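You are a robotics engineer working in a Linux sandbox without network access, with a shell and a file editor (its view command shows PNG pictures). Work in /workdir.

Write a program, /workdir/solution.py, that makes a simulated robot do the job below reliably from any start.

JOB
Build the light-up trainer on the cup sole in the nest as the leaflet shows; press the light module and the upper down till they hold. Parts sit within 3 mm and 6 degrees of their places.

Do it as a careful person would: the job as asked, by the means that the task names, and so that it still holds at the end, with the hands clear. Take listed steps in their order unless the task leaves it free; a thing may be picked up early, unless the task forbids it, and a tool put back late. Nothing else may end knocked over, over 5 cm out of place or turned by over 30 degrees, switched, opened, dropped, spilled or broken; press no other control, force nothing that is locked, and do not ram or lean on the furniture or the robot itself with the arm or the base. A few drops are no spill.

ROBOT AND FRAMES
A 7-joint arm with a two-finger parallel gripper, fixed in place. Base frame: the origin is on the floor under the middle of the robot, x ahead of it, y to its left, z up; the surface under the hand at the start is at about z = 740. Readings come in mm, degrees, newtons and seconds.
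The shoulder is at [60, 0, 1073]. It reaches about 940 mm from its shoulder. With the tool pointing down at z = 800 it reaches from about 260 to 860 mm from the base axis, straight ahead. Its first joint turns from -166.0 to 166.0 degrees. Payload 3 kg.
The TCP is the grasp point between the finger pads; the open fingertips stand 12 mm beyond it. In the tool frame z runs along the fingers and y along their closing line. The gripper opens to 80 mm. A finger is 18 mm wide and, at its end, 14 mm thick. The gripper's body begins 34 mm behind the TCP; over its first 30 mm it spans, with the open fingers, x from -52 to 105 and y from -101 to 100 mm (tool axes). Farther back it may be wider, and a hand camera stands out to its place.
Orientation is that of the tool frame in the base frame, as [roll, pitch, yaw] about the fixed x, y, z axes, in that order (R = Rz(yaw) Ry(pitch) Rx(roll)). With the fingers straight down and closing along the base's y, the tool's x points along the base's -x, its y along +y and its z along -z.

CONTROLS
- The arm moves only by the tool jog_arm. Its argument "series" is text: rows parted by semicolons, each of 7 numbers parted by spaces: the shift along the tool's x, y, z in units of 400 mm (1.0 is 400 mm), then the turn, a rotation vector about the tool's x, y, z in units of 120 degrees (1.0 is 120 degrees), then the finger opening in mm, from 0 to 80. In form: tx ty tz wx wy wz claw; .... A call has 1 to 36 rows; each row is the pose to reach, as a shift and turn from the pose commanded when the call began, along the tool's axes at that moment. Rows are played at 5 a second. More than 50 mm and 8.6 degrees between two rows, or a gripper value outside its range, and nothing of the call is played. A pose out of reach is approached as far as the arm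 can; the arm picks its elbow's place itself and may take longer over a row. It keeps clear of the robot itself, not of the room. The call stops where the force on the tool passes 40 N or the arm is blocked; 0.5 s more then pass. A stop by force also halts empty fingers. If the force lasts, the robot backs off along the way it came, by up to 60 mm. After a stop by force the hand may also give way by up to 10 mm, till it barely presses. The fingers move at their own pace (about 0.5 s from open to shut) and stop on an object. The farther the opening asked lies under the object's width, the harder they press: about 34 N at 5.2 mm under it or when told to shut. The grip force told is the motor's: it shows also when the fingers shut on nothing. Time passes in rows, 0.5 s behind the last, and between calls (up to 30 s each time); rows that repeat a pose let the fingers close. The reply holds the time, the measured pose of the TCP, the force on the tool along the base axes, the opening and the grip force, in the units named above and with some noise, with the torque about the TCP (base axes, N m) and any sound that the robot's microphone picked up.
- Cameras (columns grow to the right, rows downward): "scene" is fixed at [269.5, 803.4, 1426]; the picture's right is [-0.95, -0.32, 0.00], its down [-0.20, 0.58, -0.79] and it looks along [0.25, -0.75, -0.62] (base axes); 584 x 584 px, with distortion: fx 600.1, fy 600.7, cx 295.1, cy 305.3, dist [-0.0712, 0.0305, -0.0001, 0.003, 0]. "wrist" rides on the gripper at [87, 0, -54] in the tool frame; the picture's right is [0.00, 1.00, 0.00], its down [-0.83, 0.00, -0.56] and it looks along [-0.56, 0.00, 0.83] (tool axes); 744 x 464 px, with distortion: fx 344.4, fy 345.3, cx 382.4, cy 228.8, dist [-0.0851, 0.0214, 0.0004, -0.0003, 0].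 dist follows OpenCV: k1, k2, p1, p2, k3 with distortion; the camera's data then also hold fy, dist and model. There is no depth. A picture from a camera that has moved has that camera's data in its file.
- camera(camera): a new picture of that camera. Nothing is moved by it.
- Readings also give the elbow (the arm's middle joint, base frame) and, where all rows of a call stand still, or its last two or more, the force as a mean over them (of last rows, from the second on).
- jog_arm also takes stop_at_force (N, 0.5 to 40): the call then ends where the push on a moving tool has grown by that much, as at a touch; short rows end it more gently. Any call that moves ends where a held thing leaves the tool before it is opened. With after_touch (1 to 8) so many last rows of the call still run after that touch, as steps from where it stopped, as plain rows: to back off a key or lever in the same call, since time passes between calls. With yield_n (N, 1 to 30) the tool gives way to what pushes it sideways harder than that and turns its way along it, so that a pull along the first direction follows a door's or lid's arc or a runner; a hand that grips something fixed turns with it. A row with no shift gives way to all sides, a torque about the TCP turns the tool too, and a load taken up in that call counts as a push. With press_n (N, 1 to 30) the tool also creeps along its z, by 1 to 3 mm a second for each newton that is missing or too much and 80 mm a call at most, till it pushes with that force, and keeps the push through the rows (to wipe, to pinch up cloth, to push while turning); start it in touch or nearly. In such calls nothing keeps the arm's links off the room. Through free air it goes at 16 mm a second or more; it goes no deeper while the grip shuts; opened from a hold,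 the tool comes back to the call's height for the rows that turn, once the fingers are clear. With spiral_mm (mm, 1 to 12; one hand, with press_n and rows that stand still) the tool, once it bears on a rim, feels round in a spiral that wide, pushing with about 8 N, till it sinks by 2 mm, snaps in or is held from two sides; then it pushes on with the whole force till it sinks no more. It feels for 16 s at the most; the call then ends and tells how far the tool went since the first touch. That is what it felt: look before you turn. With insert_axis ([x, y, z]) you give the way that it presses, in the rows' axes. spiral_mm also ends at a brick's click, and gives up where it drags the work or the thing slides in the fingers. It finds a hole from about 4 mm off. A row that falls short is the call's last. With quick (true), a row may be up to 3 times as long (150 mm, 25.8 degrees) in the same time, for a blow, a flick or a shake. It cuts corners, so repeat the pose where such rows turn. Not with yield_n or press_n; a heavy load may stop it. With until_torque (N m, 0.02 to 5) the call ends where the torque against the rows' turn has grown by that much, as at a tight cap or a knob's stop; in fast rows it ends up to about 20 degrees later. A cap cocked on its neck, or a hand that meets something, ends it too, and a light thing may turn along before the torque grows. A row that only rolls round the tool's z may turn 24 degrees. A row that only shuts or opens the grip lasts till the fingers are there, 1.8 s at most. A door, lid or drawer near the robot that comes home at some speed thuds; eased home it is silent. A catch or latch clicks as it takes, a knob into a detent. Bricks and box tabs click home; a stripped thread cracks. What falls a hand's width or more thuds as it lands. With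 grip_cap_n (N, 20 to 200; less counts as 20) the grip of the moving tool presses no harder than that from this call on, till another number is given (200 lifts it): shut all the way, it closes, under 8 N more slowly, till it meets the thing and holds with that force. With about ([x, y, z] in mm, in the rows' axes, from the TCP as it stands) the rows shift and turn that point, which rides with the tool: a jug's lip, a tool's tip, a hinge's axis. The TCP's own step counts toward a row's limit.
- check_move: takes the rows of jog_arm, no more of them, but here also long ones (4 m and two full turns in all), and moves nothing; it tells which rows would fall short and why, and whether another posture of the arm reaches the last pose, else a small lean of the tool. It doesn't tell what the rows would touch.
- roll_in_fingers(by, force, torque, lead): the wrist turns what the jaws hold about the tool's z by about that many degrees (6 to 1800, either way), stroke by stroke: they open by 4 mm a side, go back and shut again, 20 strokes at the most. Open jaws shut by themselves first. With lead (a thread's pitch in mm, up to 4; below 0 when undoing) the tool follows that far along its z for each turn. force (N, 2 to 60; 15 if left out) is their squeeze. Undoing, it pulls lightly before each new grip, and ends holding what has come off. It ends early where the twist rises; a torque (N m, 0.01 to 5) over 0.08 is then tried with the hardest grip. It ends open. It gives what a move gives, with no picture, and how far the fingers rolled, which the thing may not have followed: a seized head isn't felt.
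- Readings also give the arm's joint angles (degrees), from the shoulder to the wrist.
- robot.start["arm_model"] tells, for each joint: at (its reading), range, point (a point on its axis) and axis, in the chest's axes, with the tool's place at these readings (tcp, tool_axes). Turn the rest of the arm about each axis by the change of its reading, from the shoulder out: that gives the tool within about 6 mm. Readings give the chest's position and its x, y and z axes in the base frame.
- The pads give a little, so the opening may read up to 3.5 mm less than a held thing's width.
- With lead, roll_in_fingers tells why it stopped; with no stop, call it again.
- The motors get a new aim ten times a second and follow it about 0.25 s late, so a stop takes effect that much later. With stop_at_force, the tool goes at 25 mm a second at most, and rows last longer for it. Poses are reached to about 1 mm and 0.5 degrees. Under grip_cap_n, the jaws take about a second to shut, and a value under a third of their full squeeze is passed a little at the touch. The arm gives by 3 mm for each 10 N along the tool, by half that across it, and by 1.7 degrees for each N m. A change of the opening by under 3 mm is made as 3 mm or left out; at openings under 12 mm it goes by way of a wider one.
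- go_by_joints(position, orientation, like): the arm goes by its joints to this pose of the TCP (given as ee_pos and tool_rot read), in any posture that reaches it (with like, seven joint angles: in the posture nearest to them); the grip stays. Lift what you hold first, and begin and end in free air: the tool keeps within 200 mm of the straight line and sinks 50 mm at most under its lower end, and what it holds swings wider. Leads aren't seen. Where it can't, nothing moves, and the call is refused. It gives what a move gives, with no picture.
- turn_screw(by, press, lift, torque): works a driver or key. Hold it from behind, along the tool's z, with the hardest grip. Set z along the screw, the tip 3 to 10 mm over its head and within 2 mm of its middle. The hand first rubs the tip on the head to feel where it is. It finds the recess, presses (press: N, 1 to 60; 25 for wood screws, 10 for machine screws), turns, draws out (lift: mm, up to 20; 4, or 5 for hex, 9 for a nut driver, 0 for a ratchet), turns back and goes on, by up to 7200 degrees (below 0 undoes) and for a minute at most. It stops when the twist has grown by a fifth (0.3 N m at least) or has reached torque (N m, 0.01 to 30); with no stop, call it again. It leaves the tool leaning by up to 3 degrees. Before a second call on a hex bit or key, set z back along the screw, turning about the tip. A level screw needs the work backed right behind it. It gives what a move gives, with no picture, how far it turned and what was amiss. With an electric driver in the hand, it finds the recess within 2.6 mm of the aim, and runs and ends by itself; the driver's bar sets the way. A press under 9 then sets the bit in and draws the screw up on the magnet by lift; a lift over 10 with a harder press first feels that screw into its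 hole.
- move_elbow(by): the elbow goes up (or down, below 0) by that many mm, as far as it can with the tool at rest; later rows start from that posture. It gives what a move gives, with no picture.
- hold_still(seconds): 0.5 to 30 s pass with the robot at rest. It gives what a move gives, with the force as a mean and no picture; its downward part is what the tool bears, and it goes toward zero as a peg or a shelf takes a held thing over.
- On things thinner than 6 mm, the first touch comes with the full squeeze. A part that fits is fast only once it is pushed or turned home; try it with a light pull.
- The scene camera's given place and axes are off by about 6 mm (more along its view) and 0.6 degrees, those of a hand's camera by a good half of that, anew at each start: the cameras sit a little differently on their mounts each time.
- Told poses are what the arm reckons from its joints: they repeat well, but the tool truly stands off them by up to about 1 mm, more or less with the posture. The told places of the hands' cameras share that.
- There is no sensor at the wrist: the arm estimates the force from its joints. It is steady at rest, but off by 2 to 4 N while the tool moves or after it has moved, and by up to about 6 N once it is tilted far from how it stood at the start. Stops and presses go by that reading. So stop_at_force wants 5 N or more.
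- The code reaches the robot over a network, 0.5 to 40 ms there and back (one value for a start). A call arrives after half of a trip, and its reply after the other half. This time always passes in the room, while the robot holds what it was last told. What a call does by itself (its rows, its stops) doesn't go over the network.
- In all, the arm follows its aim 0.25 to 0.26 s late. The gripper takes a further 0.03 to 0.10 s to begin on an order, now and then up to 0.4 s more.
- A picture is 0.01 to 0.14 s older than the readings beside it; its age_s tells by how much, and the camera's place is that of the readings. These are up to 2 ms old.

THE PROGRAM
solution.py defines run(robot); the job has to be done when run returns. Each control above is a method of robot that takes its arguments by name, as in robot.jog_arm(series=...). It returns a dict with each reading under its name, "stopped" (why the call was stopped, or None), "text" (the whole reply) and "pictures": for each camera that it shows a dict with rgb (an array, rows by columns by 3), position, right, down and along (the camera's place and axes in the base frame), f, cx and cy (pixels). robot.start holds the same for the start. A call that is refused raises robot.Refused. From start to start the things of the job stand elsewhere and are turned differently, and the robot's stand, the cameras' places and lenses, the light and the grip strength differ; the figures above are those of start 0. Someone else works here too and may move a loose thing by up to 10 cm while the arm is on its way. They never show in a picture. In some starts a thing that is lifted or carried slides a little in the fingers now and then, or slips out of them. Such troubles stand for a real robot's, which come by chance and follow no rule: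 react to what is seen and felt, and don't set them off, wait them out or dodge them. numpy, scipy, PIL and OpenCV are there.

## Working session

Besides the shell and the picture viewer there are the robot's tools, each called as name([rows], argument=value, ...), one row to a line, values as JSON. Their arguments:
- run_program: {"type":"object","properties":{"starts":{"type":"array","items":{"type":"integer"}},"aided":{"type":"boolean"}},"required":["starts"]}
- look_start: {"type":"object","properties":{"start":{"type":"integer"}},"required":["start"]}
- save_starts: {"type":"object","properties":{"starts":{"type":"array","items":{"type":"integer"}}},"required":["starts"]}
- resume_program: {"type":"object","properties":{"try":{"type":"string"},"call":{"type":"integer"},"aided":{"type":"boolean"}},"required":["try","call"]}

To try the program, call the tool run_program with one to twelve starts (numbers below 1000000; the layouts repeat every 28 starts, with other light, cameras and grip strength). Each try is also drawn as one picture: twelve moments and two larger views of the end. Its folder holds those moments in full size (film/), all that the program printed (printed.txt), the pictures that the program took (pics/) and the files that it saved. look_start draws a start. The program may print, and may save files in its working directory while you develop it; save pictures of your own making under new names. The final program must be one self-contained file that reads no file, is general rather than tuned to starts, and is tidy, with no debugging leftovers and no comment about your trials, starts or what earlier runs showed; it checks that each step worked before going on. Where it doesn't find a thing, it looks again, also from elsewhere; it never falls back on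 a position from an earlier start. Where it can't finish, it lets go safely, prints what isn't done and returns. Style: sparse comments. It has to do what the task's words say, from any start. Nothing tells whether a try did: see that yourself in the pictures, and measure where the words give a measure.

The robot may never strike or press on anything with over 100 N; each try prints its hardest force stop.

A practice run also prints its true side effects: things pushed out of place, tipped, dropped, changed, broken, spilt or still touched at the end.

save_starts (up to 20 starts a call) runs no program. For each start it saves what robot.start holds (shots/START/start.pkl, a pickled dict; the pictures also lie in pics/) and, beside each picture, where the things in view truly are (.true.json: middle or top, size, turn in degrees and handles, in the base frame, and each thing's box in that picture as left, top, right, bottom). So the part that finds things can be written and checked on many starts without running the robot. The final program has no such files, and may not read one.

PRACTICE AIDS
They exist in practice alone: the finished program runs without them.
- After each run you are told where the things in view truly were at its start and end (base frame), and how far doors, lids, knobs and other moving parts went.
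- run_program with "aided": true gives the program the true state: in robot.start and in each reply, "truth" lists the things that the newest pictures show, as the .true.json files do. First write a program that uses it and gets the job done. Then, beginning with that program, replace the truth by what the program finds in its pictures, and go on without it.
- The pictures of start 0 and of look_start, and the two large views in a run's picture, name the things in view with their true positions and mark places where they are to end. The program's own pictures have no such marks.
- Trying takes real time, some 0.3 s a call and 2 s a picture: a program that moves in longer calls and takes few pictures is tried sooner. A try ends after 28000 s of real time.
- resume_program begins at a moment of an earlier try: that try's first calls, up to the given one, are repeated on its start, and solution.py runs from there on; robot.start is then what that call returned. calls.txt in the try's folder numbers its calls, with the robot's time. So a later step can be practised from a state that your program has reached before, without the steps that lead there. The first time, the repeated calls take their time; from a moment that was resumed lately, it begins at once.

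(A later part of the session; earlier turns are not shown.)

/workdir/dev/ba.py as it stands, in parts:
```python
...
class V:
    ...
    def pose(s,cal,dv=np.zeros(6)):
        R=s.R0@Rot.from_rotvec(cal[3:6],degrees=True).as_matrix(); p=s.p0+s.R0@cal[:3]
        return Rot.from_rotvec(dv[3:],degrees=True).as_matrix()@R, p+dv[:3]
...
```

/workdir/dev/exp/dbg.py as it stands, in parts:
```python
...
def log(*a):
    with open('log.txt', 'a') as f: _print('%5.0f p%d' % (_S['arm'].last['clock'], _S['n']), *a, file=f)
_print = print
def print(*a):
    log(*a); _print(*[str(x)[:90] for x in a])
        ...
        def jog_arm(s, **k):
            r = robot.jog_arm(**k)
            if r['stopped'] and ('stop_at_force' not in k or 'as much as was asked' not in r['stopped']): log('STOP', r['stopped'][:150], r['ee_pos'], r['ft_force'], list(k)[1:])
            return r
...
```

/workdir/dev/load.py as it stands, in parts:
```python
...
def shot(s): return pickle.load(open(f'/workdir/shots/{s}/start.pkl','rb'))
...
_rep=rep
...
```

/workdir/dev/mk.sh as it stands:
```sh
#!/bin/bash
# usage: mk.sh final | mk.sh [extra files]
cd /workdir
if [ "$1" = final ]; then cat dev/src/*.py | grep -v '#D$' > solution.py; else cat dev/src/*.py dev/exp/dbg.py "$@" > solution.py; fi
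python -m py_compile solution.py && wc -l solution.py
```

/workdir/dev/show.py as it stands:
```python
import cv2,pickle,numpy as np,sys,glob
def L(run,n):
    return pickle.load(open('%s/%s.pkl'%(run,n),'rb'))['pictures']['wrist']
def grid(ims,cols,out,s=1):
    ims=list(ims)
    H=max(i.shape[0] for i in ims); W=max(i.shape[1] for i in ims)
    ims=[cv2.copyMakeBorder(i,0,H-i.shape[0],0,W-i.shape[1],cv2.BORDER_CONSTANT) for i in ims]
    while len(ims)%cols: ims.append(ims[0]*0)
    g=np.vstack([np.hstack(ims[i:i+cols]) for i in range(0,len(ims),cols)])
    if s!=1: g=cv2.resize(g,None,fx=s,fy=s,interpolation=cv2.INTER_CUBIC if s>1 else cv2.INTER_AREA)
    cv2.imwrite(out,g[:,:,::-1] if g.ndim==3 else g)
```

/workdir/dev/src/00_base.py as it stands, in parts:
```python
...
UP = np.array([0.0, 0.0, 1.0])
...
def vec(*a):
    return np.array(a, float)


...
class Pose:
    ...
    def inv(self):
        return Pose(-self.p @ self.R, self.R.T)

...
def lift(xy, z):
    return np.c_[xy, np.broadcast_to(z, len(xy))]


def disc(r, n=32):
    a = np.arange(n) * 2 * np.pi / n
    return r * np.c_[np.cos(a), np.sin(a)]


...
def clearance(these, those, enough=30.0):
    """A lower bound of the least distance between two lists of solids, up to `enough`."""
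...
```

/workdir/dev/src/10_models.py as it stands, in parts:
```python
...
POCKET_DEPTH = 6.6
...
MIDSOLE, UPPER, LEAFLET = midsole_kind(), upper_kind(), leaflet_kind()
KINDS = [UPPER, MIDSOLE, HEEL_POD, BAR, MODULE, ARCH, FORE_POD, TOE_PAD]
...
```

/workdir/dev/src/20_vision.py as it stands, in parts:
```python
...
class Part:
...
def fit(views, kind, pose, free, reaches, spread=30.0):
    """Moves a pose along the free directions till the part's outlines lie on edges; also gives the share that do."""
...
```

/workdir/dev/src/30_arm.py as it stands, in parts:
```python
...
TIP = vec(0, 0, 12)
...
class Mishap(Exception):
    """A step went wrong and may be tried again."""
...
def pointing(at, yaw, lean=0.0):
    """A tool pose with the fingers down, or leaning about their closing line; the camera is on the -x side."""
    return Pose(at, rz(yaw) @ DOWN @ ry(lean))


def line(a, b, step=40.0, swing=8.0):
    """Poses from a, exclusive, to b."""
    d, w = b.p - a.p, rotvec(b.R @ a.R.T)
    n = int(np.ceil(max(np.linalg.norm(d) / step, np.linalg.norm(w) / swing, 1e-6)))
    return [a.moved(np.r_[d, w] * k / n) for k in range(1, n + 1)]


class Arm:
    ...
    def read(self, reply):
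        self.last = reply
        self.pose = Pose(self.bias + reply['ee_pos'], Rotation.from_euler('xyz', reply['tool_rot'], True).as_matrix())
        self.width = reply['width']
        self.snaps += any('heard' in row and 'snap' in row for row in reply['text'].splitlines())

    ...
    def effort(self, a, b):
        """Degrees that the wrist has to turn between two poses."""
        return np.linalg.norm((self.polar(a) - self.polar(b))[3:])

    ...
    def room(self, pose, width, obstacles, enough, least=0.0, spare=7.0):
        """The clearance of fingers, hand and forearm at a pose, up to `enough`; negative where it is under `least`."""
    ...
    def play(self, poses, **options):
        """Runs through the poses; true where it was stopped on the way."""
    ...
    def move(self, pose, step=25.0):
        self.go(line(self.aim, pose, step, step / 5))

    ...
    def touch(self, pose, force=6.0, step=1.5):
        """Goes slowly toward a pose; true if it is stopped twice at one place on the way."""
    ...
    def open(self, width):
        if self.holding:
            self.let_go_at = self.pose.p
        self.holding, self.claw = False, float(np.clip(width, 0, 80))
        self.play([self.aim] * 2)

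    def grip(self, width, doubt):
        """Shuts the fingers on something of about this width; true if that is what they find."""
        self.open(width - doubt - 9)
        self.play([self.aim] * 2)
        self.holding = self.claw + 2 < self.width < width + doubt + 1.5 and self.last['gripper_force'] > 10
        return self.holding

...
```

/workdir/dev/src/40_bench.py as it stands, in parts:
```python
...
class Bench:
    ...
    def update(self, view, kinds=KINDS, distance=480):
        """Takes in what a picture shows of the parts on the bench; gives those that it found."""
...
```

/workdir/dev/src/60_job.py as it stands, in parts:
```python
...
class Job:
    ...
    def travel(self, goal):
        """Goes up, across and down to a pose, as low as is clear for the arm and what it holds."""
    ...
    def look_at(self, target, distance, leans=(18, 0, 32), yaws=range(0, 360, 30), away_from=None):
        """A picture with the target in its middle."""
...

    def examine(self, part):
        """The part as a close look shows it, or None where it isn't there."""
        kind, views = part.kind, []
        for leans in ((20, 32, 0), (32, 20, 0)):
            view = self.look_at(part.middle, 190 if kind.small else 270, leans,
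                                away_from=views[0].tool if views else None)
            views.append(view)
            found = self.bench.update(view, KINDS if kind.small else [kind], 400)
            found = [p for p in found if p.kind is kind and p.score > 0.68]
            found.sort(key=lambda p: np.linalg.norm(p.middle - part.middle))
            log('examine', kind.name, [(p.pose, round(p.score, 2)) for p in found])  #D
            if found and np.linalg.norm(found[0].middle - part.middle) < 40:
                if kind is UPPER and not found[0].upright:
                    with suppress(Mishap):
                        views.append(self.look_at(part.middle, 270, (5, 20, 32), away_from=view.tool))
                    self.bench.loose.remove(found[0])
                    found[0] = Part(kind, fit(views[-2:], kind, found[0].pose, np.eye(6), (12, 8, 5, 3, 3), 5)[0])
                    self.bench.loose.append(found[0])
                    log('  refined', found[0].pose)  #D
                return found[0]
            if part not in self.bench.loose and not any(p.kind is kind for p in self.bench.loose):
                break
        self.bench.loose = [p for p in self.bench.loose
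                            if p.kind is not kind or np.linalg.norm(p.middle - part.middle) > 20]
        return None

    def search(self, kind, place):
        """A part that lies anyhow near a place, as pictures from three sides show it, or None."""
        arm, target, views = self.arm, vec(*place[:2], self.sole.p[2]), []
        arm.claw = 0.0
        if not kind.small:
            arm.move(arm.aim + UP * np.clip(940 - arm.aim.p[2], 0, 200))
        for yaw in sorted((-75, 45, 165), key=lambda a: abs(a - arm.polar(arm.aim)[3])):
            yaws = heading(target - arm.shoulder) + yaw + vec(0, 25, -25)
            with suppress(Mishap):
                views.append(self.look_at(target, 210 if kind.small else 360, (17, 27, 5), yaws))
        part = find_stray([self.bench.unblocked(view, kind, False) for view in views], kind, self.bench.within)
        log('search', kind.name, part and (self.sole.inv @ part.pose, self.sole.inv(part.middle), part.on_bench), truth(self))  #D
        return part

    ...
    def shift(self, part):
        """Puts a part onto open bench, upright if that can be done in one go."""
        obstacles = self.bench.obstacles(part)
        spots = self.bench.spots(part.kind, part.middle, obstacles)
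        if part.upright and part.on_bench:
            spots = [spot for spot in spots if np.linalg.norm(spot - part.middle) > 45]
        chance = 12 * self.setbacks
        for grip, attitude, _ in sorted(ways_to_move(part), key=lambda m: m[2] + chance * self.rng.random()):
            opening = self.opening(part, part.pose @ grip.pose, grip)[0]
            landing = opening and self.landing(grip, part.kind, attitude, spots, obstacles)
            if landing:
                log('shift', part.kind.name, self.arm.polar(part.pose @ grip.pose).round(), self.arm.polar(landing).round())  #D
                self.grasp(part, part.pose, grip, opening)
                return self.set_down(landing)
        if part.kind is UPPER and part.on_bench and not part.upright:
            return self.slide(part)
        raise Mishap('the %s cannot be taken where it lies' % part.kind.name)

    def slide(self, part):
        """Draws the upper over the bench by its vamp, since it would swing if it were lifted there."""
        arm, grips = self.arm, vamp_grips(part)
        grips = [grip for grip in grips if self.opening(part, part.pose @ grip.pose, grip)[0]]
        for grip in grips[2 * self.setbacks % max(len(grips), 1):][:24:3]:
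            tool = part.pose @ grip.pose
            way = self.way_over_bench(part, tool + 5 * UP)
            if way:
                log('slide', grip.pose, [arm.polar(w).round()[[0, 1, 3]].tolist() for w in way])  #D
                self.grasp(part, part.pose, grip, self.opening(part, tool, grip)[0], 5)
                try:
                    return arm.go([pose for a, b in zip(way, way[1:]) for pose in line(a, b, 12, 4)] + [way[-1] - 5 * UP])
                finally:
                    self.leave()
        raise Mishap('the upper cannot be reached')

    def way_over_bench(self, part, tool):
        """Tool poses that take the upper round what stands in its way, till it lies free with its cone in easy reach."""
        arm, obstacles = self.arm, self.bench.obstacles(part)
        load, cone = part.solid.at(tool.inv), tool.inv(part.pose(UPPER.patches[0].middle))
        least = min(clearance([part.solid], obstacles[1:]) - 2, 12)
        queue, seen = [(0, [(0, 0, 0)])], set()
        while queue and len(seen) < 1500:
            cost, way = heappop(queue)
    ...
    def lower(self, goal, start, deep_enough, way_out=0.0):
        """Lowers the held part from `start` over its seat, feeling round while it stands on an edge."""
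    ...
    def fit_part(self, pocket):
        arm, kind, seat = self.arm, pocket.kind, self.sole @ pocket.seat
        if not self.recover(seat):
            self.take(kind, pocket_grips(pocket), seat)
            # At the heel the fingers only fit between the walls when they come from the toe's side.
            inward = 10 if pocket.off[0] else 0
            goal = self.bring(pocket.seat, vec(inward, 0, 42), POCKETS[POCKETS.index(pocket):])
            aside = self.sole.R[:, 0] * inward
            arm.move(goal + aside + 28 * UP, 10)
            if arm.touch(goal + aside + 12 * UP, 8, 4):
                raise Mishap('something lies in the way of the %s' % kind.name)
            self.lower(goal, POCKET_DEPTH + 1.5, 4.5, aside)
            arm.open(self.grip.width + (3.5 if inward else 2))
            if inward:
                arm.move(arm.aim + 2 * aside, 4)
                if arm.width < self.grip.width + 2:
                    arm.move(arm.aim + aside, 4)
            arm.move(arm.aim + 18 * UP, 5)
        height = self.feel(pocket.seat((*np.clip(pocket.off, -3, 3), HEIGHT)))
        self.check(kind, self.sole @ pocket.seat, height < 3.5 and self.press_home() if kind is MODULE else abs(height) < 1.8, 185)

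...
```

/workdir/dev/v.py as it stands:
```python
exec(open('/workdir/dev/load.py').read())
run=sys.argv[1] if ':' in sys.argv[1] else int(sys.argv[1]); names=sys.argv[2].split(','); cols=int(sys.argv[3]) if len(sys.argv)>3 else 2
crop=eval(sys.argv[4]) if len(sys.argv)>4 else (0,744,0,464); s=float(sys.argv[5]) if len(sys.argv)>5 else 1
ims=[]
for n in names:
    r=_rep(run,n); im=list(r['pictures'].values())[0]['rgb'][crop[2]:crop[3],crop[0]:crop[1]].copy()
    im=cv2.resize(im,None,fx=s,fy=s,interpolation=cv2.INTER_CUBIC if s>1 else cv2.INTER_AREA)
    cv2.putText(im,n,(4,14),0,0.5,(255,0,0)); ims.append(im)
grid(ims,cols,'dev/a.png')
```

View /workdir/dev/a.png

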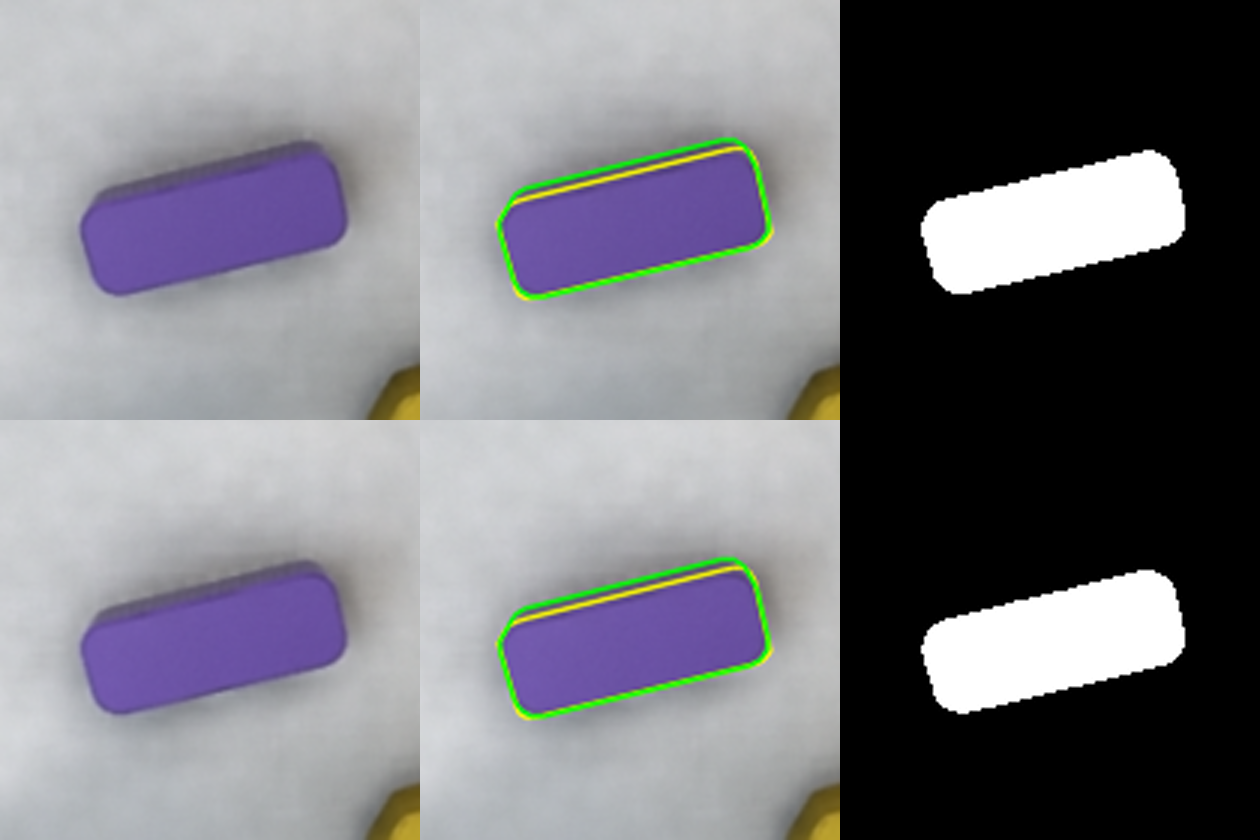

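```bash
cd /workdir && cp -r dev/src dev/old/src_034 && python - <<'E'
p='dev/src/60_job.py'
s=open(p).read()
a=s.index('    def examine(self, part):'); b=s.index('    def search(self, kind, place):')
s=s[:a]+'''    def examine(self, part):
        """The part as a close look shows it, or None where it isn't there. One that seems tipped gets two looks."""
        def apart(a, b=part):
            return np.linalg.norm(a.middle - b.middle)

        kind, bench, views, best = part.kind, self.bench, [], None
        for leans in ((20, 32, 0), (32, 20, 0) if kind.small else (5, 20, 32)):
            try:
                views.append(self.look_at(part.middle, 190 if kind.small else 270, leans,
                                          away_from=views[0].tool if views else None))
            except Mishap:
                if not views:
                    raise
                break
            found = bench.update(views[-1], KINDS if kind.small else [kind], 400)
            log('examine', kind.name, [(p.pose, round(p.score, 2)) for p in found if p.kind is kind])  #D
            best = min([p for p in found if p.kind is kind and p.score > 0.68 and apart(p) < 40], key=apart, default=best)
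            if best.upright if best else not any(p.kind is kind for p in bench.loose):
                break
        if best and kind is UPPER and not best.upright:
            best = Part(kind, fit(views, kind, best.pose, np.eye(6), (12, 8, 5, 3, 3), 5)[0])
            log('  refined', best.pose)  #D
        same = 20 if kind.small or not best else 120
        bench.loose = [p for p in bench.loose if p.kind is not kind or apart(p, best or part) > same]
        bench.loose += [best] if best else []
        return best

'''+s[b:]
s=s.replace('''            self.lower(goal, POCKET_DEPTH + 1.5, 4.5, aside)
            arm.open(''','''            self.lower(goal, POCKET_DEPTH + 1.5, 4.5, aside)
            arm.move(arm.aim + UP)
            arm.open(''')
s=s.replace('''            return self.slide(part)
        raise Mishap('the %s cannot be taken where it lies' % part.kind.name)
''','''            return self.slide(part)
        if part.kind.small:
            self.drag(part)
        raise Mishap('the %s could not be taken where it lay' % part.kind.name)

    def drag(self, part):
        """Sets the shut fingers on top of a part that they cannot get round, and draws it toward more room."""
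        arm, obstacles = self.arm, self.bench.obstacles(part)
        standing = [solid for solid in obstacles if solid.high[2] > part.middle[2]]
        ways = sorted(lift(disc(16, 12), 0.0), key=lambda way: self.rng.random() * (1 + self.setbacks) - sum(
            clearance([part.solid.at(Pose(way * k))], standing) for k in (0.3, 1)))
        top = vec(*part.middle[:2], part.solid.high[2])
        for way, off in product(ways, (0, 0.3, 0.6)):
            tools = [pointing(top + TIP + off * way, yaw) for yaw in range(0, 360, 30)]
            for tool in sorted(tools, key=lambda t: arm.effort(t, arm.aim)):
                if all(arm.room(pose, 0, obstacles, 1, 1) > 0 for pose in (tool - UP, tool + way)):
                    log('drag', self.sole.inv @ tool, self.sole.R.T @ way)  #D
                    arm.claw, arm.let_go_at = 0.0, part.middle + way
                    self.travel(tool + 25 * UP)
                    arm.move(tool + 8 * UP, 8)
                    arm.touch(tool - 6 * UP, 5)
                    log('  touched', self.sole.inv(arm.pose(TIP)), arm.last['ft_force'])  #D
                    arm.play([arm.aim] * 2 + line(arm.aim, arm.aim + way, 2), press_n=6)
                    log('  dragged', self.sole.inv(arm.pose(TIP)), arm.last['ft_force'])  #D
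                    return arm.move(arm.aim + 30 * UP, 8)
''')
open(p,'w').write(s)
E
cat > dev/exp/drop.py <<'E'


_bring = Job.bring
_dropped = set()
def _new_bring(self, seat, above, empty=()):
    goal = _bring(self, seat, above, empty)
    key = tuple(seat.p)
    if key not in _dropped and (self.kind.small or DROP_LARGE):
        _dropped.add(key)
        arm = self.arm
        rng = np.random.default_rng(int(abs(self.sole.p[0] * 100)) + len(_dropped) + SEED)
        mode = rng.integers(3)
        if mode == 0:      # on the way down
            at = arm.aim - UP * rng.uniform(0, 12)
            arm.move(at); poses = [at] * 3
        else:              # on the way in
            d = lift(disc(1, 36), 0.0)[rng.integers(36)]
            at = arm.aim + d * rng.uniform(5, 35)
            if mode == 1:
                arm.move(at); poses = [at] * 3
            else:
                arm.move(at + d * 60); poses = [at + d * 40, at + d * 20, at, at - d * 20]
        log('DROP', self.kind.name, 'mode', mode, self.sole.inv(at.p))
        arm.holding = False
        series = '; '.join('%.6f %.6f %.6f 0 0 0 %.2f' % (*(arm.aim.inv @ p).p / 400, arm.claw if mode == 2 and k < 1 else min(80, self.grip.width + 10)) for k, p in enumerate(poses))
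        arm.read(arm.robot.jog_arm(series=series)); arm.aim = poses[-1] if not arm.last['stopped'] else arm.pose; arm.claw = min(80, self.grip.width + 10)
        arm.let_go_at = arm.pose.p
        raise Mishap('test drop')
    return goal
Job.bring = _new_bring
DROP_LARGE, SEED = True, 0
E
dev/mk.sh dev/exp/drop.py
```

```text
1796 solution.py
```

run_program(starts=[12,15,17], aided=true)

```text
start 12: the program ran to its end; ended at 382 s after 201 calls; force stops 0; side effects: none; picture: runs/035_start12/film.png
truly, at the start (base frame, mm): heel pod middle [724.0, 400.0, 747.0], turned -161.0 degrees; heel pod middle [542.0, 322.0, 747.0], turned 105.0 degrees; heel pod middle [844.0, 252.0, 747.0], turned -118.0 degrees; forefoot pod middle [577.0, 564.0, 747.0], turned 104.0 degrees; forefoot pod middle [586.0, 95.0, 747.0], turned -163.0 degrees; light bar middle [686.0, 276.0, 747.0], turned -78.0 degrees; light bar middle [781.0, 354.0, 747.0], turned 25.0 degrees; arch support middle [899.0, 276.0, 747.0], turned -83.0 degrees; toe pad middle [657.0, 490.0, 748.0], turned -42.0 degrees; midsole middle [288.0, 610.0, 744.0], turned 152.0 degrees; light module middle [583.0, 238.0, 747.0], turned -110.0 degrees; lasted upper middle [391.0, 809.0, 774.0], turned 37.0 degrees
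truly, at the end (base frame, mm): heel pod middle [724.0, 400.0, 747.0], turned -161.0 degrees; heel pod middle [477.0, 528.0, 766.0], turned 131.0 degrees; heel pod middle [844.0, 252.0, 747.0], turned -118.0 degrees; forefoot pod middle [577.0, 564.0, 747.0], turned 104.0 degrees; forefoot pod middle [586.0, 95.0, 747.0], turned -163.0 degrees; light bar middle [686.0, 276.0, 747.0], turned -78.0 degrees; light bar middle [781.0, 354.0, 747.0], turned 25.0 degrees; arch support middle [899.0, 276.0, 747.0], turned -83.0 degrees; toe pad middle [657.0, 490.0, 748.0], turned -42.0 degrees; midsole middle [288.0, 610.0, 744.0], turned 152.0 degrees; light module middle [583.0, 238.0, 747.0], turned -110.0 degrees; lasted upper middle [391.0, 809.0, 774.0], turned 37.0 degrees; cup sole middle [541.0, 465.0, 766.0], turned -45.0 degrees; leaflet middle [757.0, 652.0, 873.0], turned -46.0 degrees
Trouble: test drop
Trouble: the heel pod could not be taken where it lay
Trouble: the heel pod could not be taken where it lay
Trouble: the heel pod could not be taken where it lay
Trouble: the heel pod could not be taken where it lay
Trouble: the heel pod could not be taken where it lay
Trouble: the heel pod could not be taken where it lay
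Trouble: the heel pod could not be taken where it lay
Trouble: the heel pod could not be taken where it lay
Trouble: the heel pod could not be taken where it lay
Trouble: the heel pod could not be taken where it lay
Trouble: the heel pod could not be taken where it lay
Not done: fitting the heel pod, fitting the heel pod, fitting the heel pod, fitting the li

start 15: the program ran to its end; ended at 1470 s after 848 calls; force stops 2, the hardest at 40 N; side effects: none; picture: runs/035_start15/film.png
truly, at the start (base frame, mm): heel pod middle [332.0, 533.0, 747.0], turned -163.0 degrees; heel pod middle [885.0, 294.0, 747.0], turned -24.0 degrees; heel pod middle [766.0, 385.0, 747.0], turned 166.0 degrees; forefoot pod middle [297.0, 440.0, 747.0], turned -38.0 degrees; forefoot pod middle [519.0, 544.0, 747.0], turned -74.0 degrees; light bar middle [643.0, 232.0, 747.0], turned 39.0 degrees; light bar middle [597.0, 271.0, 747.0], turned 69.0 degrees; arch support middle [818.0, 315.0, 747.0], turned -174.0 degrees; toe pad middle [737.0, 267.0, 748.0], turned 36.0 degrees; midsole middle [147.0, 486.0, 744.0], turned 98.0 degrees; light module middle [643.0, 41.0, 747.0], turned 25.0 degrees; lasted upper middle [321.0, 787.0, 774.0], turned 49.0 degrees
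truly, at the end (base frame, mm): heel pod middle [442.0, 493.0, 762.0], turned 79.0 degrees; heel pod middle [448.0, 464.0, 762.0], turned -124.0 degrees; heel pod middle [470.0, 486.0, 762.0], turned -169.0 degrees; forefoot pod middle [297.0, 440.0, 747.0], turned -38.0 degrees; forefoot pod middle [519.0, 543.0, 747.0], turned -75.0 degrees; light bar middle [502.0, 467.0, 762.0], turned 135.0 degrees; light bar middle [468.0, 431.0, 762.0], turned -45.0 degrees; arch support middle [818.0, 315.0, 747.0], turned -174.0 degrees; toe pad middle [737.0, 267.0, 748.0], turned 36.0 degrees; midsole middle [147.0, 486.0, 744.0], turned 98.0 degrees; light module middle [430.0, 419.0, 767.0], turned 135.0 degrees; lasted upper middle [321.0, 787.0, 774.0], turned 49.0 degrees
Trouble: test drop
Trouble: the heel pod could not be taken where it lay
Trouble: test drop
Trouble: test drop
Trouble: test drop
Trouble: test drop
Trouble: test drop
Trouble: the light module could not be taken where it lay
Trouble: the light module could not be taken where it lay
Trouble: the light module could not be taken where it lay
Trouble: the light module could not be taken where it lay
Trouble: the light module could not be taken where it lay
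Trouble: the light module could not be taken where it lay
Trouble: the light module could not be taken where it lay
Trouble: the light module could not be taken where it lay
Trouble: no light module was found
Not done: fitting the light module, fitting the arch support, fitting the forefoot pod, fi

start 17: the program ran to its end; ended at 611 s after 387 calls; force stops 0; side effects: none; picture: runs/035_start17/film.png
truly, at the start (base frame, mm): heel pod middle [495.0, 660.0, 747.0], turned 136.0 degrees; heel pod middle [319.0, 543.0, 747.0], turned 121.0 degrees; heel pod middle [554.0, 465.0, 747.0], turned -132.0 degrees; forefoot pod middle [462.0, 724.0, 747.0], turned -173.0 degrees; forefoot pod middle [600.0, 262.0, 747.0], turned 84.0 degrees; light bar middle [207.0, 536.0, 747.0], turned -91.0 degrees; light bar middle [566.0, 565.0, 747.0], turned -179.0 degrees; arch support middle [732.0, 320.0, 747.0], turned 110.0 degrees; toe pad middle [425.0, 406.0, 748.0], turned 148.0 degrees; midsole middle [62.0, 679.0, 744.0], turned -82.0 degrees; light module middle [501.0, 277.0, 747.0], turned -86.0 degrees; lasted upper middle [306.0, 794.0, 774.0], turned 6.0 degrees; cup sole middle [399.0, 606.0, 766.0], turned -45.0 degrees
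truly, at the end (base frame, mm): heel pod middle [365.0, 662.0, 762.0], turned 44.0 degrees; heel pod middle [336.0, 669.0, 762.0], turned 10.0 degrees; heel pod middle [342.0, 640.0, 762.0], turned -133.0 degrees; forefoot pod middle [462.0, 724.0, 747.0], turned -173.0 degrees; forefoot pod middle [600.0, 262.0, 747.0], turned 84.0 degrees; light bar middle [286.0, 504.0, 747.0], turned 14.0 degrees; light bar middle [566.0, 565.0, 747.0], turned -179.0 degrees; arch support middle [732.0, 320.0, 747.0], turned 110.0 degrees; toe pad middle [425.0, 406.0, 748.0], turned 148.0 degrees; midsole middle [62.0, 679.0, 744.0], turned -82.0 degrees; light module middle [501.0, 277.0, 747.0], turned -86.0 degrees; lasted upper middle [306.0, 794.0, 774.0], turned 6.0 degrees; cup sole middle [399.0, 606.0, 766.0], turned -45.0 degrees
Trouble: test drop
Trouble: the fingers missed the heel pod
Trouble: the heel pod could not be taken where it lay
Trouble: test drop
Trouble: test drop
Trouble: test drop
Trouble: the light bar could not be taken where it lay
Trouble: a pose was out of reach
Trouble: a pose was out of reach
Trouble: a pose was out of reach
Trouble: a pose was out of reach
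Trouble: a pose was out of reach
Trouble: a pose was out of reach
Trouble: a pose was out of reach
Trouble: a pose was out of reach
Trouble: a pose was out of reach
Trouble: a pose was out of reach
Not done: fitting the light bar, fitting the light bar, fitting the light module, fitting
```

```bash
cd /workdir && f() { grep -v 'strays\|  at \|track\|examine\|last look\|gripped\|hover\|survey\|calibr\|nest\|leaflet' runs/035_start$1/log.txt | sed "s/array//; s/('cup s'[^)]*)//" | cut -c1-${2:-170}; }; f 12 | head -32; echo ======; f 17 | head -70
```

```text
   87 p19 DROP heel pod mode 1 [-82.94  -6.16  58.42]
   88 p19 Trouble: test drop
  101 p22 search heel pod ((-90.1 -6.1 0.6 | 19.1 43.2 107.4), ([-89.18,  -0.76,   5.82]), False) [('heel ', -90, -1, 5, -172, 41), ]
  101 p22 drag (-89.2 -0.8 29.7 | -180.0 0.0 -135.3) [15.48  4.06  0.  ]
  114 p22   touched [-88.96  -0.08  15.39] [0.8, -1.1, 2.8]
  116 p22   dragged [-75.4    4.7   17.09] [-1.0, 1.1, 9.2]
  118 p22 Trouble: the heel pod could not be taken where it lay
  130 p25 search heel pod ((-90.6 -4.3 -0.8 | -10.5 36.4 48.9), ([-88.76,  -0.12,   5.14]), False) [('heel ', -89, 0, 5, -175, 37), ]
  130 p25 drag (-88.8 -0.1 28.7 | 180.0 0.0 44.7) [15.43 -4.22  0.  ]
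  141 p25   touched [-89.01   0.48  15.06] [1.2, -1.8, 1.2]
  144 p25   dragged [-75.07  -2.61  14.96] [2.3, -0.6, 4.3]
  145 p25 Trouble: the heel pod could not be taken where it lay
  156 p28 search heel pod ((-92.4 -1.8 -1.0 | 28.8 -16.3 139.0), ([-88.67,  -0.24,   5.32]), False) [('heel ', -89, 0, 5, -173, 34), ]
  156 p28 drag (-88.7 -0.2 28.6 | -180.0 0.0 -135.3) [15.43 -4.22  0.  ]
  167 p28   touched [-88.64   0.48  15.24] [1.3, -3.1, 1.7]
  169 p28   dragged [-73.98  -2.05  17.44] [1.0, -1.2, 7.0]
  171 p28 Trouble: the heel pod could not be taken where it lay
  182 p31 search heel pod ((-92.4 -1.1 -0.9 | -27.3 13.4 -51.0), ([-88.73,  -0.13,   5.55]), False) [('heel ', -89, 0, 5, -177, 31), ]
  182 p31 drag (-88.7 -0.1 28.6 | 180.0 0.0 44.7) [15.43 -4.22  0.  ]
  193 p31   touched [-88.97   0.22  14.91] [1.2, -0.6, 1.6]
  195 p31   dragged [-74.67  -3.12  17.21] [0.8, 0.5, 7.0]
  197 p31 Trouble: the heel pod could not be taken where it lay
  208 p34 search heel pod ((-90.6 0.0 -2.2 | -2.6 -15.5 -174.4), ([-88.53,  -0.14,   5.01]), False) [('heel ', -90, -1, 5, -177, 29), ]
  208 p34 drag (-88.5 -0.1 26.7 | -180.0 0.0 -135.3) [15.43 -4.22  0.  ]
  218 p34   touched [-88.59   0.61  14.1 ] [1.1, -0.2, 1.9]
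  221 p34   dragged [-74.29  -2.15  17.5 ] [-2.4, -0.1, 10.3]
  222 p34 Trouble: the heel pod could not be taken where it lay
  233 p37 search heel pod ((-92.1 -0.5 -1.2 | -9.3 26.5 -16.2), ([-88.59,  -0.3 ,   5.38]), False) [('heel ', -89, 0, 5, -179, 29), ]
  233 p37 drag (-88.6 -0.3 28.3 | 180.0 0.0 44.7) [15.43 -4.22  0.  ]
  244 p37   touched [-89.04  -0.21  14.39] [1.8, -0.1, 0.3]
  247 p37   dragged [-75.23  -2.91  17.09] [-1.2, -0.8, 9.2]
  248 p37 Trouble: the heel pod could not be taken where it lay
======
   78 p18 DROP heel pod mode 0 [-70.83  -0.16  50.9 ]
   80 p18 Trouble: test drop
   92 p21 search heel pod ((-78.2 -0.9 2.0 | 1.2 -1.5 158.0), ([-77.92,  -0.84,   9.52]), False) [('heel ', -79, -1, 6, -143, 0), ]
   92 p21 shift heel pod [  66.  716.  785. -102.   15.   -3.] [ 79. 671. 762. -55.  12.   9.]
  106 p22 missed 6.0 20.035234952342194
  108 p22 Trouble: the fingers missed the heel pod
  122 p25 search heel pod ((-79.8 -0.5 1.5 | 1.8 -0.8 17.3), ([-79.86,  -0.75,   9.01]), False) [('heel ', -80, -1, 6, -144, 0), ]
  122 p25 drag (-79.9 -0.7 28.8 | -180.0 0.0 74.8) [15.47  4.1   0.  ]
  134 p25   touched [-79.99  -0.25  12.73] [0.7, -0.2, 5.1]
  136 p25   dragged [-65.18   3.23  12.73] [-2.5, 2.4, 5.6]
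  138 p25 Trouble: the heel pod could not be taken where it lay
  149 p28 search heel pod ((-75.2 1.4 1.6 | 0.7 0.5 67.1), ([-75.07,   1.47,   9.05]), False) [('heel ', -75, 1, 6, -143, 0), ]
  149 p28 shift heel pod [ 67. 720. 784.  23.  -0.  -0.] [ 66. 555. 761. -36.  -0.   0.]
  214 p34 lower [0. 0.] [-0.18  0.01 -0.58] tip 3.62
  229 p34 felt [-86.1   0.    8.4] -0.68
  235 p35 sits heel pod (-0.3 -1.4 0.0 | 0.0 0.0 0.0) 0.65 0.97 [('heel ', -89, -1, 0, 54, 0), ]
  256 p39 DROP heel pod mode 2 [-55.6    3.95  59.73]
  257 p39 Trouble: test drop
  270 p42 search heel pod ((-32.1 0.4 -4.4 | 9.6 -6.3 112.5), ([-30.6 ,   0.14,   2.98]), False) [('heel ', -32, -1, 0, 171, 180), ('heel ', -89, 0, 0, 54, 0), ]
  270 p42 shift heel pod [ 63. 703. 778.  63.  -0.  -0.] [ 66. 555. 762. -60.   0.   0.]
  327 p48 lower [0. 0.] [0.12 0.36 3.4 ] tip 7.8
  329 p48   pressed [0.06 1.56 2.1 ] tip 6.5
  340 p48 felt [-64.   15.5   8.4] -0.9
  348 p49 sits heel pod (-0.2 -0.1 0.0 | 0.0 0.0 0.0) 0.69 0.99 [('heel ', -64, 16, 0, 88, 180), ('heel ', -89, 1, 0, 54, 0), ]
  372 p53 DROP heel pod mode 1 [-55.65 -13.24  57.78]
  374 p53 Trouble: test drop
  387 p56 search heel pod ((-55.8 -12.0 1.2 | -2.7 0.5 -156.4), ([-55.75, -12.34,   8.68]), False) [('heel ', -64, 16, 0, 88, 180), ('heel ', -89, 1, 0, 54, 0), ('heel ',
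  387 p56 shift heel pod [ 65. 700. 783. -13.   0.  -0.] [ 66. 555. 761. -44.   0.  -0.]
  441 p62 lower [0. 0.] [-0.14 -0.4   3.89] tip 8.18
  443 p62   pressed [-0.21 -0.33  2.69] tip 6.98
  454 p62 felt [-64.  -15.5   8.4] -0.42
  462 p63 sits heel pod (-1.9 -2.1 0.0 | 0.0 0.0 0.0) 0.71 1.0 [('heel ', -64, 15, 0, 89, 180), ('heel ', -90, -1, 0, 55, 0), ('heel ', -65, -17, 0, -87, 0), ]
  486 p67 DROP light bar mode 1 [-16.76  21.35  58.17]
  487 p67 Trouble: test drop
  500 p70 search light bar ((-17.4 25.4 -1.1 | 0.4 -17.2 3.5), ([-19.66,  25.22,   6.04]), False) [('light', -20, 25, 4, 3, 18), ]
  500 p70 drag (-18.4 20.6 29.4 | -180.0 0.0 -105.0) [  4.15 -15.45   0.  ]
  510 p70   touched [-17.66  20.72  15.46] [1.0, 0.3, 0.3]
  513 p70   dragged [-14.9    5.71  11.66] [-0.6, 0.5, 4.2]
  514 p70 Trouble: the light bar could not be taken where it lay
  526 p73 search light bar ((-18.0 22.4 3.7 | -68.8 0.5 179.9), ([-18.06,  15.37,   6.43]), False) [('light', -19, 15, 3, 0, 90), ]
  526 p73 shift light bar [ 62. 714. 777. -18.   0.   0.] [ 66. 555. 755. 128.  -0.  -0.]
  564 p77 shift light bar [ 67. 548. 756. 127. -35. -26.] [ 65. 547. 762.  39.  21. -26.]
  600 p79 Trouble: a pose was out of reach
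  601 p79 Trouble: a pose was out of reach
  602 p79 Trouble: a pose was out of reach
  603 p79 Trouble: a pose was out of reach
  604 p79 Trouble: a pose was out of reach
  606 p79 Trouble: a pose was out of reach
  607 p79 Trouble: a pose was out of reach
  608 p79 Trouble: a pose was out of reach
  609 p79 Trouble: a pose was out of reach
  610 p79 Trouble: a pose was out of reach
  611 p79 Not done: fitting the light bar, fitting the light bar, fitting the light module, fitting the arch support, fitting the forefoot pod, fitting the forefoot pod, 
```

```bash
cd /workdir && f() { grep -v 'strays\|  at \|track\|examine\|last look\|gripped\|hover\|survey\|calibr\|nest\|leaflet\|lower\|pressed\|felt\|sits' runs/035_start$1/log.txt | sed "s/array//; s/('cup s'[^)]*)//" | cut -c1-${2:-170}; }; f 15 | head -70
```

```text
   81 p19 DROP heel pod mode 0 [-70.85  -1.09  50.51]
   82 p19 Trouble: test drop
   95 p22 search heel pod ((-83.1 -20.4 11.0 | 86.5 21.5 165.3), ([-81.4 , -13.11,  11.4 ]), False) [('heel ', -84, -14, 9, 167, 90), ]
   95 p22 drag (-81.4 -13.1 33.8 | -180.0 0.0 -105.6) [11.44 11.19  0.  ]
  107 p22   touched [-80.93 -11.98  18.25] [1.9, 1.8, 4.5]
  110 p22   dragged [-69.95  -1.09  21.35] [-1.2, 1.8, 8.2]
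  111 p22 Trouble: the heel pod could not be taken where it lay
  123 p25 search heel pod ((-78.5 -21.3 10.7 | 85.6 51.8 166.5), ([-77.17, -13.89,  11.03]), False) [('heel ', -79, -14, 9, 170, 90), ]
  123 p25 shift heel pod [ 51. 618. 787. -15.   4.  14.] [ 52. 461. 764. 164.  -4. -14.]
  163 p29 shift heel pod [ 52. 473. 761. -16.  10.  37.] [ 51. 468. 756.  75.  24.  -6.]
  260 p37 shift heel pod [ 28. 804. 756.  64.  13.  -7.] [ 15. 679. 756. 107.  14.   4.]
  316 p43 DROP heel pod mode 1 [-53.91  15.51  58.94]
  317 p43 Trouble: test drop
  332 p46 search heel pod ((-54.9 17.5 0.4 | 2.7 -2.0 70.8), ([-54.64,  17.1 ,   7.84]), False) [('heel ', -91, 0, 0, 123, 0), ('heel ', -56, 16, 6, -85, 0), ]
  332 p46 shift heel pod [ 49. 637. 779.   5.   0.  -0.] [ 63. 679. 757. -39.   0.  -0.]
  410 p54 shift heel pod [ 20. 870. 759. 188.   4. -28.] [ 16. 673. 759. 162.  -9. -27.]
  461 p60 DROP heel pod mode 1 [-42.79   5.18  58.59]
  463 p60 Trouble: test drop
  476 p63 search heel pod ((-42.4 6.6 1.2 | 0.1 0.8 175.9), ([-42.46,   6.61,   8.69]), False) [('heel ', -90, 0, 0, 124, 0), ('heel ', -44, 6, 6, 22, 0), ('heel ', -66, 
  476 p63 shift heel pod [ 48. 626. 783.  42.   0.   0.] [ 48. 469. 761. -48.   0.  -0.]
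  577 p74 DROP light bar mode 1 [-51.78  35.07  58.29]
  578 p74 Trouble: test drop
  593 p77 search light bar ((-42.4 79.7 -18.9 | -46.7 -0.3 -179.9), ([-42.34,  74.23, -13.74]), False) []
  593 p77 shift light bar [ 47. 692. 765.  -1.   0.  15.] [ 63. 680. 765. 133. -11. -10.]
  636 p81 shift light bar [ 63. 680. 754.  45.  -0.   0.] [ 63. 679. 754.  45.  -0.   0.]
  670 p85 shift light bar [ 63. 678. 754.  45.   0.   0.] [ 63. 679. 754.  45.   0.   0.]
  702 p89 shift light bar [ 63. 678. 754.  45.  -0.   0.] [ 63. 679. 754. 105.   0.   0.]
  737 p93 shift light bar [ 63. 677. 756. 195.  -7.  27.] [ 65. 630. 756.  43. -29.  31.]
  849 p105 DROP light bar mode 2 [-31.99 -12.89  57.94]
  851 p105 Trouble: test drop
  867 p108 search light bar ((-39.7 -5.1 1.4 | 4.1 -23.0 -179.7), ([-36.79,  -4.51,   8.26]), False) [('light', -28, 25, 0, 178, 0), ('light', -40, -4, 5, 178, 21), ]
  867 p108 shift light bar [ 47. 615. 779.  89.   0.  -0.] [ 48. 469. 762. -62.  -0.  -0.]
  970 p119 DROP light module mode 2 [-34.64 -20.37  58.62]
  971 p119 Trouble: test drop
  985 p122 search light module None [('light', -48, -60, 5, 179, 0), ]
 1039 p133 search light module ((-29.8 0.7 -12.8 | -5.4 -2.1 -179.9), ([-29.5 ,  -0.03,  -5.32]), False) [('light', -48, -60, 5, 179, 0), ]
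 1039 p133 drag (-29.5 -0.0 15.5 | -180.0 0.0 -135.3) [15.44 -4.21  0.  ]
 1050 p133   touched [-29.39   0.59  -0.67] [-1.2, 0.7, 4.5]
 1052 p133   dragged [-14.87  -3.72  -0.57] [-5.4, 6.4, 5.7]
 1054 p133 Trouble: the light module could not be taken where it lay
 1066 p136 search light module ((-30.2 2.6 -11.6 | -15.2 -6.0 -179.2), ([-29.39,   0.68,  -4.43]), False) [('light', -48, -60, 5, 179, 0), ]
 1066 p136 drag (-29.4 0.7 18.6 | 180.0 0.0 -45.3) [-15.44   4.21   0.  ]
 1078 p136   touched [-28.91   1.35   1.02] [-0.2, 0.6, 0.5]
 1081 p136   dragged [-44.49   5.03  -1.28] [-0.1, -4.6, 5.2]
 1082 p136 Trouble: the light module could not be taken where it lay
 1097 p139 search light module ((-29.8 1.6 -12.6 | -5.3 -1.1 -179.7), ([-29.65,   0.87,  -5.12]), False) [('light', -48, -60, 5, 179, 0), ]
 1097 p139 drag (-29.6 0.9 15.5 | 180.0 0.0 -45.3) [-15.44   4.21   0.  ]
 1110 p139   touched [-29.01   1.03   0.12] [-0.3, -0.4, 2.1]
 1113 p139   dragged [-44.19   5.44  -0.78] [-0.6, -2.9, 3.5]
 1114 p139 Trouble: the light module could not be taken where it lay
 1128 p142 search light module ((-30.0 1.6 -12.2 | 5.6 1.8 0.5), ([-29.71,   0.91,  -4.7 ]), False) [('light', -48, -60, 5, 179, 0), ]
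 1128 p142 drag (-29.7 0.9 16.1 | 180.0 0.0 -45.3) [-15.44   4.21   0.  ]
 1141 p142   touched [-29.71   0.64  -0.18] [-0.7, -0.3, 3.2]
 1144 p142   dragged [-44.76   4.6   -1.18] [0.1, -5.7, 12.8]
 1145 p142 Trouble: the light module could not be taken where it lay
 1159 p145 search light module ((-30.5 1.6 -12.1 | 5.6 3.5 0.6), ([-30.05,   0.88,  -4.62]), False) [('light', -48, -60, 5, 179, 0), ]
 1159 p145 drag (-30.0 0.9 16.6 | 180.0 0.0 44.7) [15.44 -4.21  0.  ]
 1171 p145   touched [-30.23   1.39  -0.28] [-4.0, -0.1, 3.6]
 1174 p145   dragged [-15.13  -3.02  -1.38] [-4.4, 3.9, 7.6]
 1175 p145 Trouble: the light module could not be taken where it lay
 1186 p148 search light module None [('light', -48, -60, 5, 179, 0), ]
 1240 p159 search light module ((-29.2 0.8 -13.0 | 6.0 2.8 0.5), ([-28.82,   0.03,  -5.53]), False) [('light', -48, -60, 5, 179, 0), ]
 1240 p159 drag (-28.8 0.0 15.6 | 180.0 0.0 -45.3) [-15.44   4.21   0.  ]
 1254 p159   touched [-28.6   -0.11   0.01] [-2.9, 0.3, 0.1]
 1256 p159   dragged [-43.22   4.47  -1.09] [-1.2, -9.3, 12.8]
 1258 p159 Trouble: the light module could not be taken where it lay
 1271 p162 search light module ((-30.0 2.0 -12.3 | -6.3 -1.5 -179.3), ([-29.76,   1.14,  -4.83]), False) [('light', -48, -60, 5, 179, 0), ]
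 1271 p162 drag (-29.8 1.1 16.0 | 180.0 0.0 -45.3) [-15.44   4.21   0.  ]
 1285 p162   touched [-30.08   0.88  -0.09] [-1.1, -1.5, 1.3]
 1285 p162 STOP stopped in row 10: the force on the tool passed its limit at 40 N (the readings are from after the stop); the commanded pose is now the measured one [477.
```

```bash
cd /workdir && python dev/v.py 35:12 p20,p21,p22 3 "(272,492,120,340)" 2 && cp dev/a.png dev/b.png && python dev/v.py 35:15 p120,p121,p122 3 "(172,572,40,400)" 1.15 && python -c "
import cv2,numpy as np
a,b=cv2.imread('dev/a.png'),cv2.imread('dev/b.png'); w=max(a.shape[1],b.shape[1])
cv2.imwrite('dev/a.png',np.vstack([np.pad(i,((0,0),(0,w-i.shape[1]),(0,0))) for i in (b,a)]))"; grep -n 'p7[4-9]' runs/035_start17/log.txt | cut -c1-250 | head -12
```

```text
102:  533 p74 last look light bar (-0.2 0.3 0.7 | 0.0 1.2 -0.5) [0.91 1.   0.56] opening 35.2
103:  539 p75 gripped 28.6 held (-0.1 0.0 0.0 | 0.0 0.0 0.0) seen (-0.1 -0.0 -0.2 | -0.0 0.0 -0.0) 0.29 N 34.8
104:  559 p76 examine light bar [((277.7 505.1 744.0 | 90.0 0.0 104.7), 0.87)]
105:  564 p77 examine light bar [((277.9 507.4 744.0 | 90.0 0.0 103.8), 0.5)]
106:  564 p77 shift light bar [ 67. 548. 756. 127. -35. -26.] [ 65. 547. 762.  39.  21. -26.]
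107:  570 p78 last look light bar (-0.1 0.0 0.4 | 0.0 -0.5 -0.0) [0.96 1.   0.95] opening 46.2
108:  583 p79 gripped 28.3 held (-0.8 0.0 -0.1 | 0.0 0.0 0.0) seen (-0.5 0.0 -0.7 | 0.0 -2.5 -0.0) 0.93 N 34.8
109:  600 p79 Trouble: a pose was out of reach
110:  600 p79   at (5.1 -161.2 57.6 | -177.0 12.7 -24.6) 46.4 None [('cup s', 0, 0, 4, 0, 0)]
111:  601 p79 Trouble: a pose was out of reach
112:  601 p79   at (3.7 -162.3 57.6 | -176.6 12.0 -23.9) 46.4 None [('cup s', 0, 0, 4, 0, 0)]
113:  602 p79 Trouble: a pose was out of reach
```

View /workdir/dev/a.png

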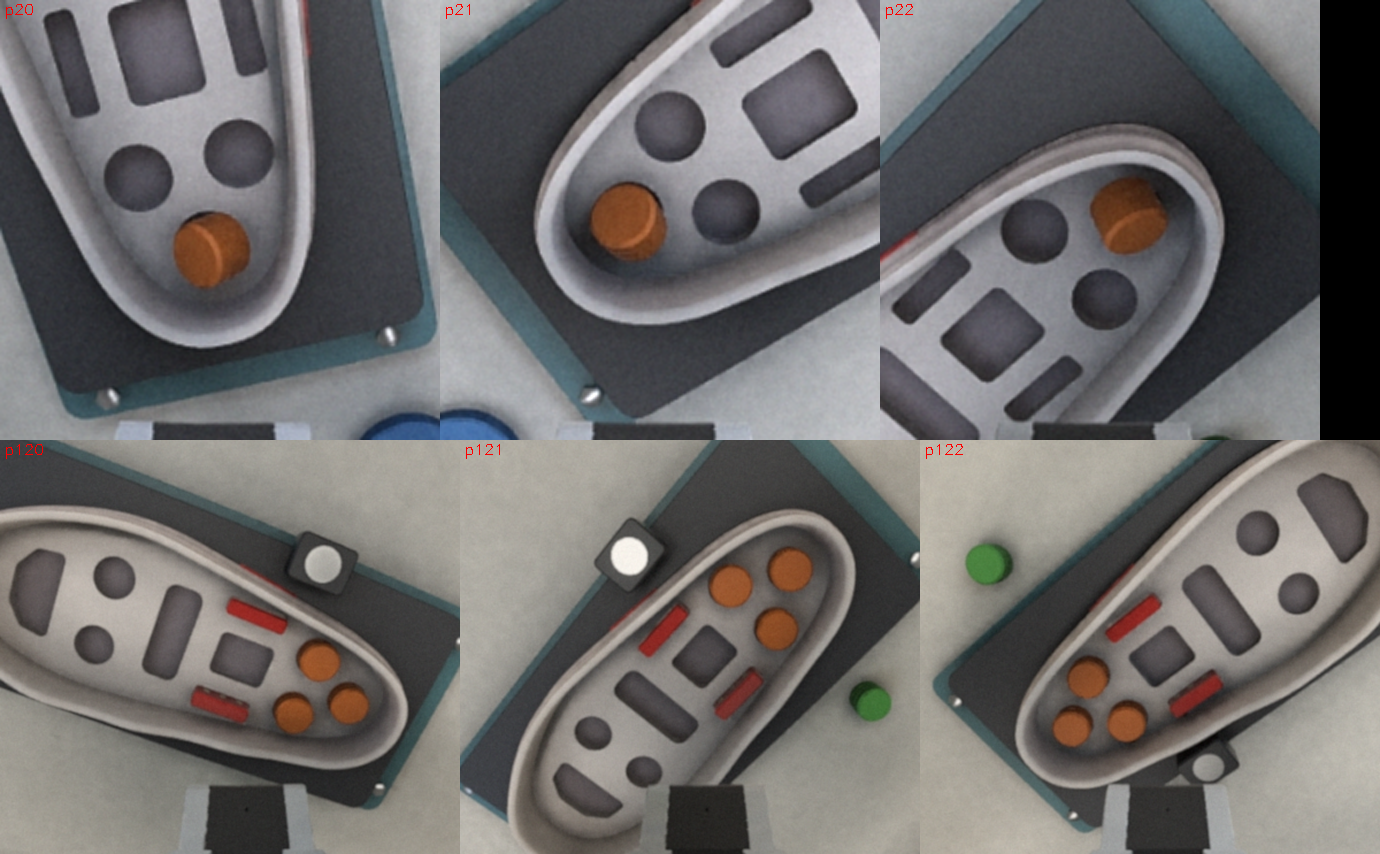

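```bash
cd /workdir && grep -n ' 5[89][0-9]\.\| 60[0-2]\.' runs/035_start17/calls.txt | tail -22; python - <<'E'
exec(open('/workdir/dev/load.py').read())
for n in range(73,80):
    r=_rep('35:17','p%d'%n); print(n,r['joint angles'],r['ee_pos'],r['tool_rot'])
print(shot(17)['arm_model']['range'])
E
cat > dev/exp/e17.py <<'E'
def run(robot):
    r = robot.start
    _print(r['text'][:900])
E
dev/mk.sh dev/exp/e17.py
```

```text
365:365 580.2 s jog_arm
366:366 581.9 s jog_arm
367:367 582.8 s jog_arm
368:368 582.8 s camera
369:369 584.4 s jog_arm
370:370 590.1 s jog_arm
371:371 591.2 s move_elbow
372:372 592.5 s jog_arm
373:373 593.8 s jog_arm
374:374 594.9 s jog_arm
375:375 596.1 s jog_arm
376:376 597.8 s jog_arm
377:377 599.8 s jog_arm
378:378 601.0 s jog_arm
379:379 602.1 s jog_arm
73 [49.1, 36.1, 15.9, 99.6, -34.7, 37.0, -114.1] [390.9, 622.1, 885.6] [179.9, -17.0, 21.7]
74 [66.0, 47.0, -5.2, 85.8, 5.4, 47.1, 14.9] [397.4, 629.3, 822.4] [179.8, 0.3, -136.1]
75 [65.6, 52.0, -4.6, 84.2, 5.4, 43.7, 14.9] [397.1, 629.8, 777.2] [179.8, 0.3, -136.0]
76 [74.9, 18.2, -10.0, 136.2, -42.6, 12.6, -103.5] [270.9, 498.3, 851.6] [-179.9, -20.1, 29.9]
77 [89.4, 36.3, -15.9, 101.8, -14.2, 66.6, -36.9] [266.9, 539.3, 845.8] [-179.7, -32.0, -60.1]
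78 [97.8, 29.9, -22.5, 130.0, -86.9, 28.3, -32.7] [243.0, 497.3, 789.4] [-179.7, -43.9, 13.8]
79 [94.2, 37.0, -22.6, 124.3, -89.5, 25.6, -30.6] [275.1, 504.7, 757.0] [179.6, -43.8, 13.7]
[[-164.0, 164.0], [-99.0, 99.0], [-164.0, 164.0], [6.0, 174.0], [-164.0, 164.0], [-33.0, 179.0], [-209.0, 119.0]]
1768 solution.py
```

```bash
cd /workdir && cat > dev/exp/e17.py <<'E'
def run(robot):
    job = Job(robot); arm = job.arm
    _print(robot.start['text'][:700])
    for k in range(2):
        try: arm.move(arm.aim + 40 * UP, 10)
        except Mishap as e: _print(e)
        _print(arm.last['text'][:700])
E
dev/mk.sh dev/exp/e17.py
```

```text
1772 solution.py
```

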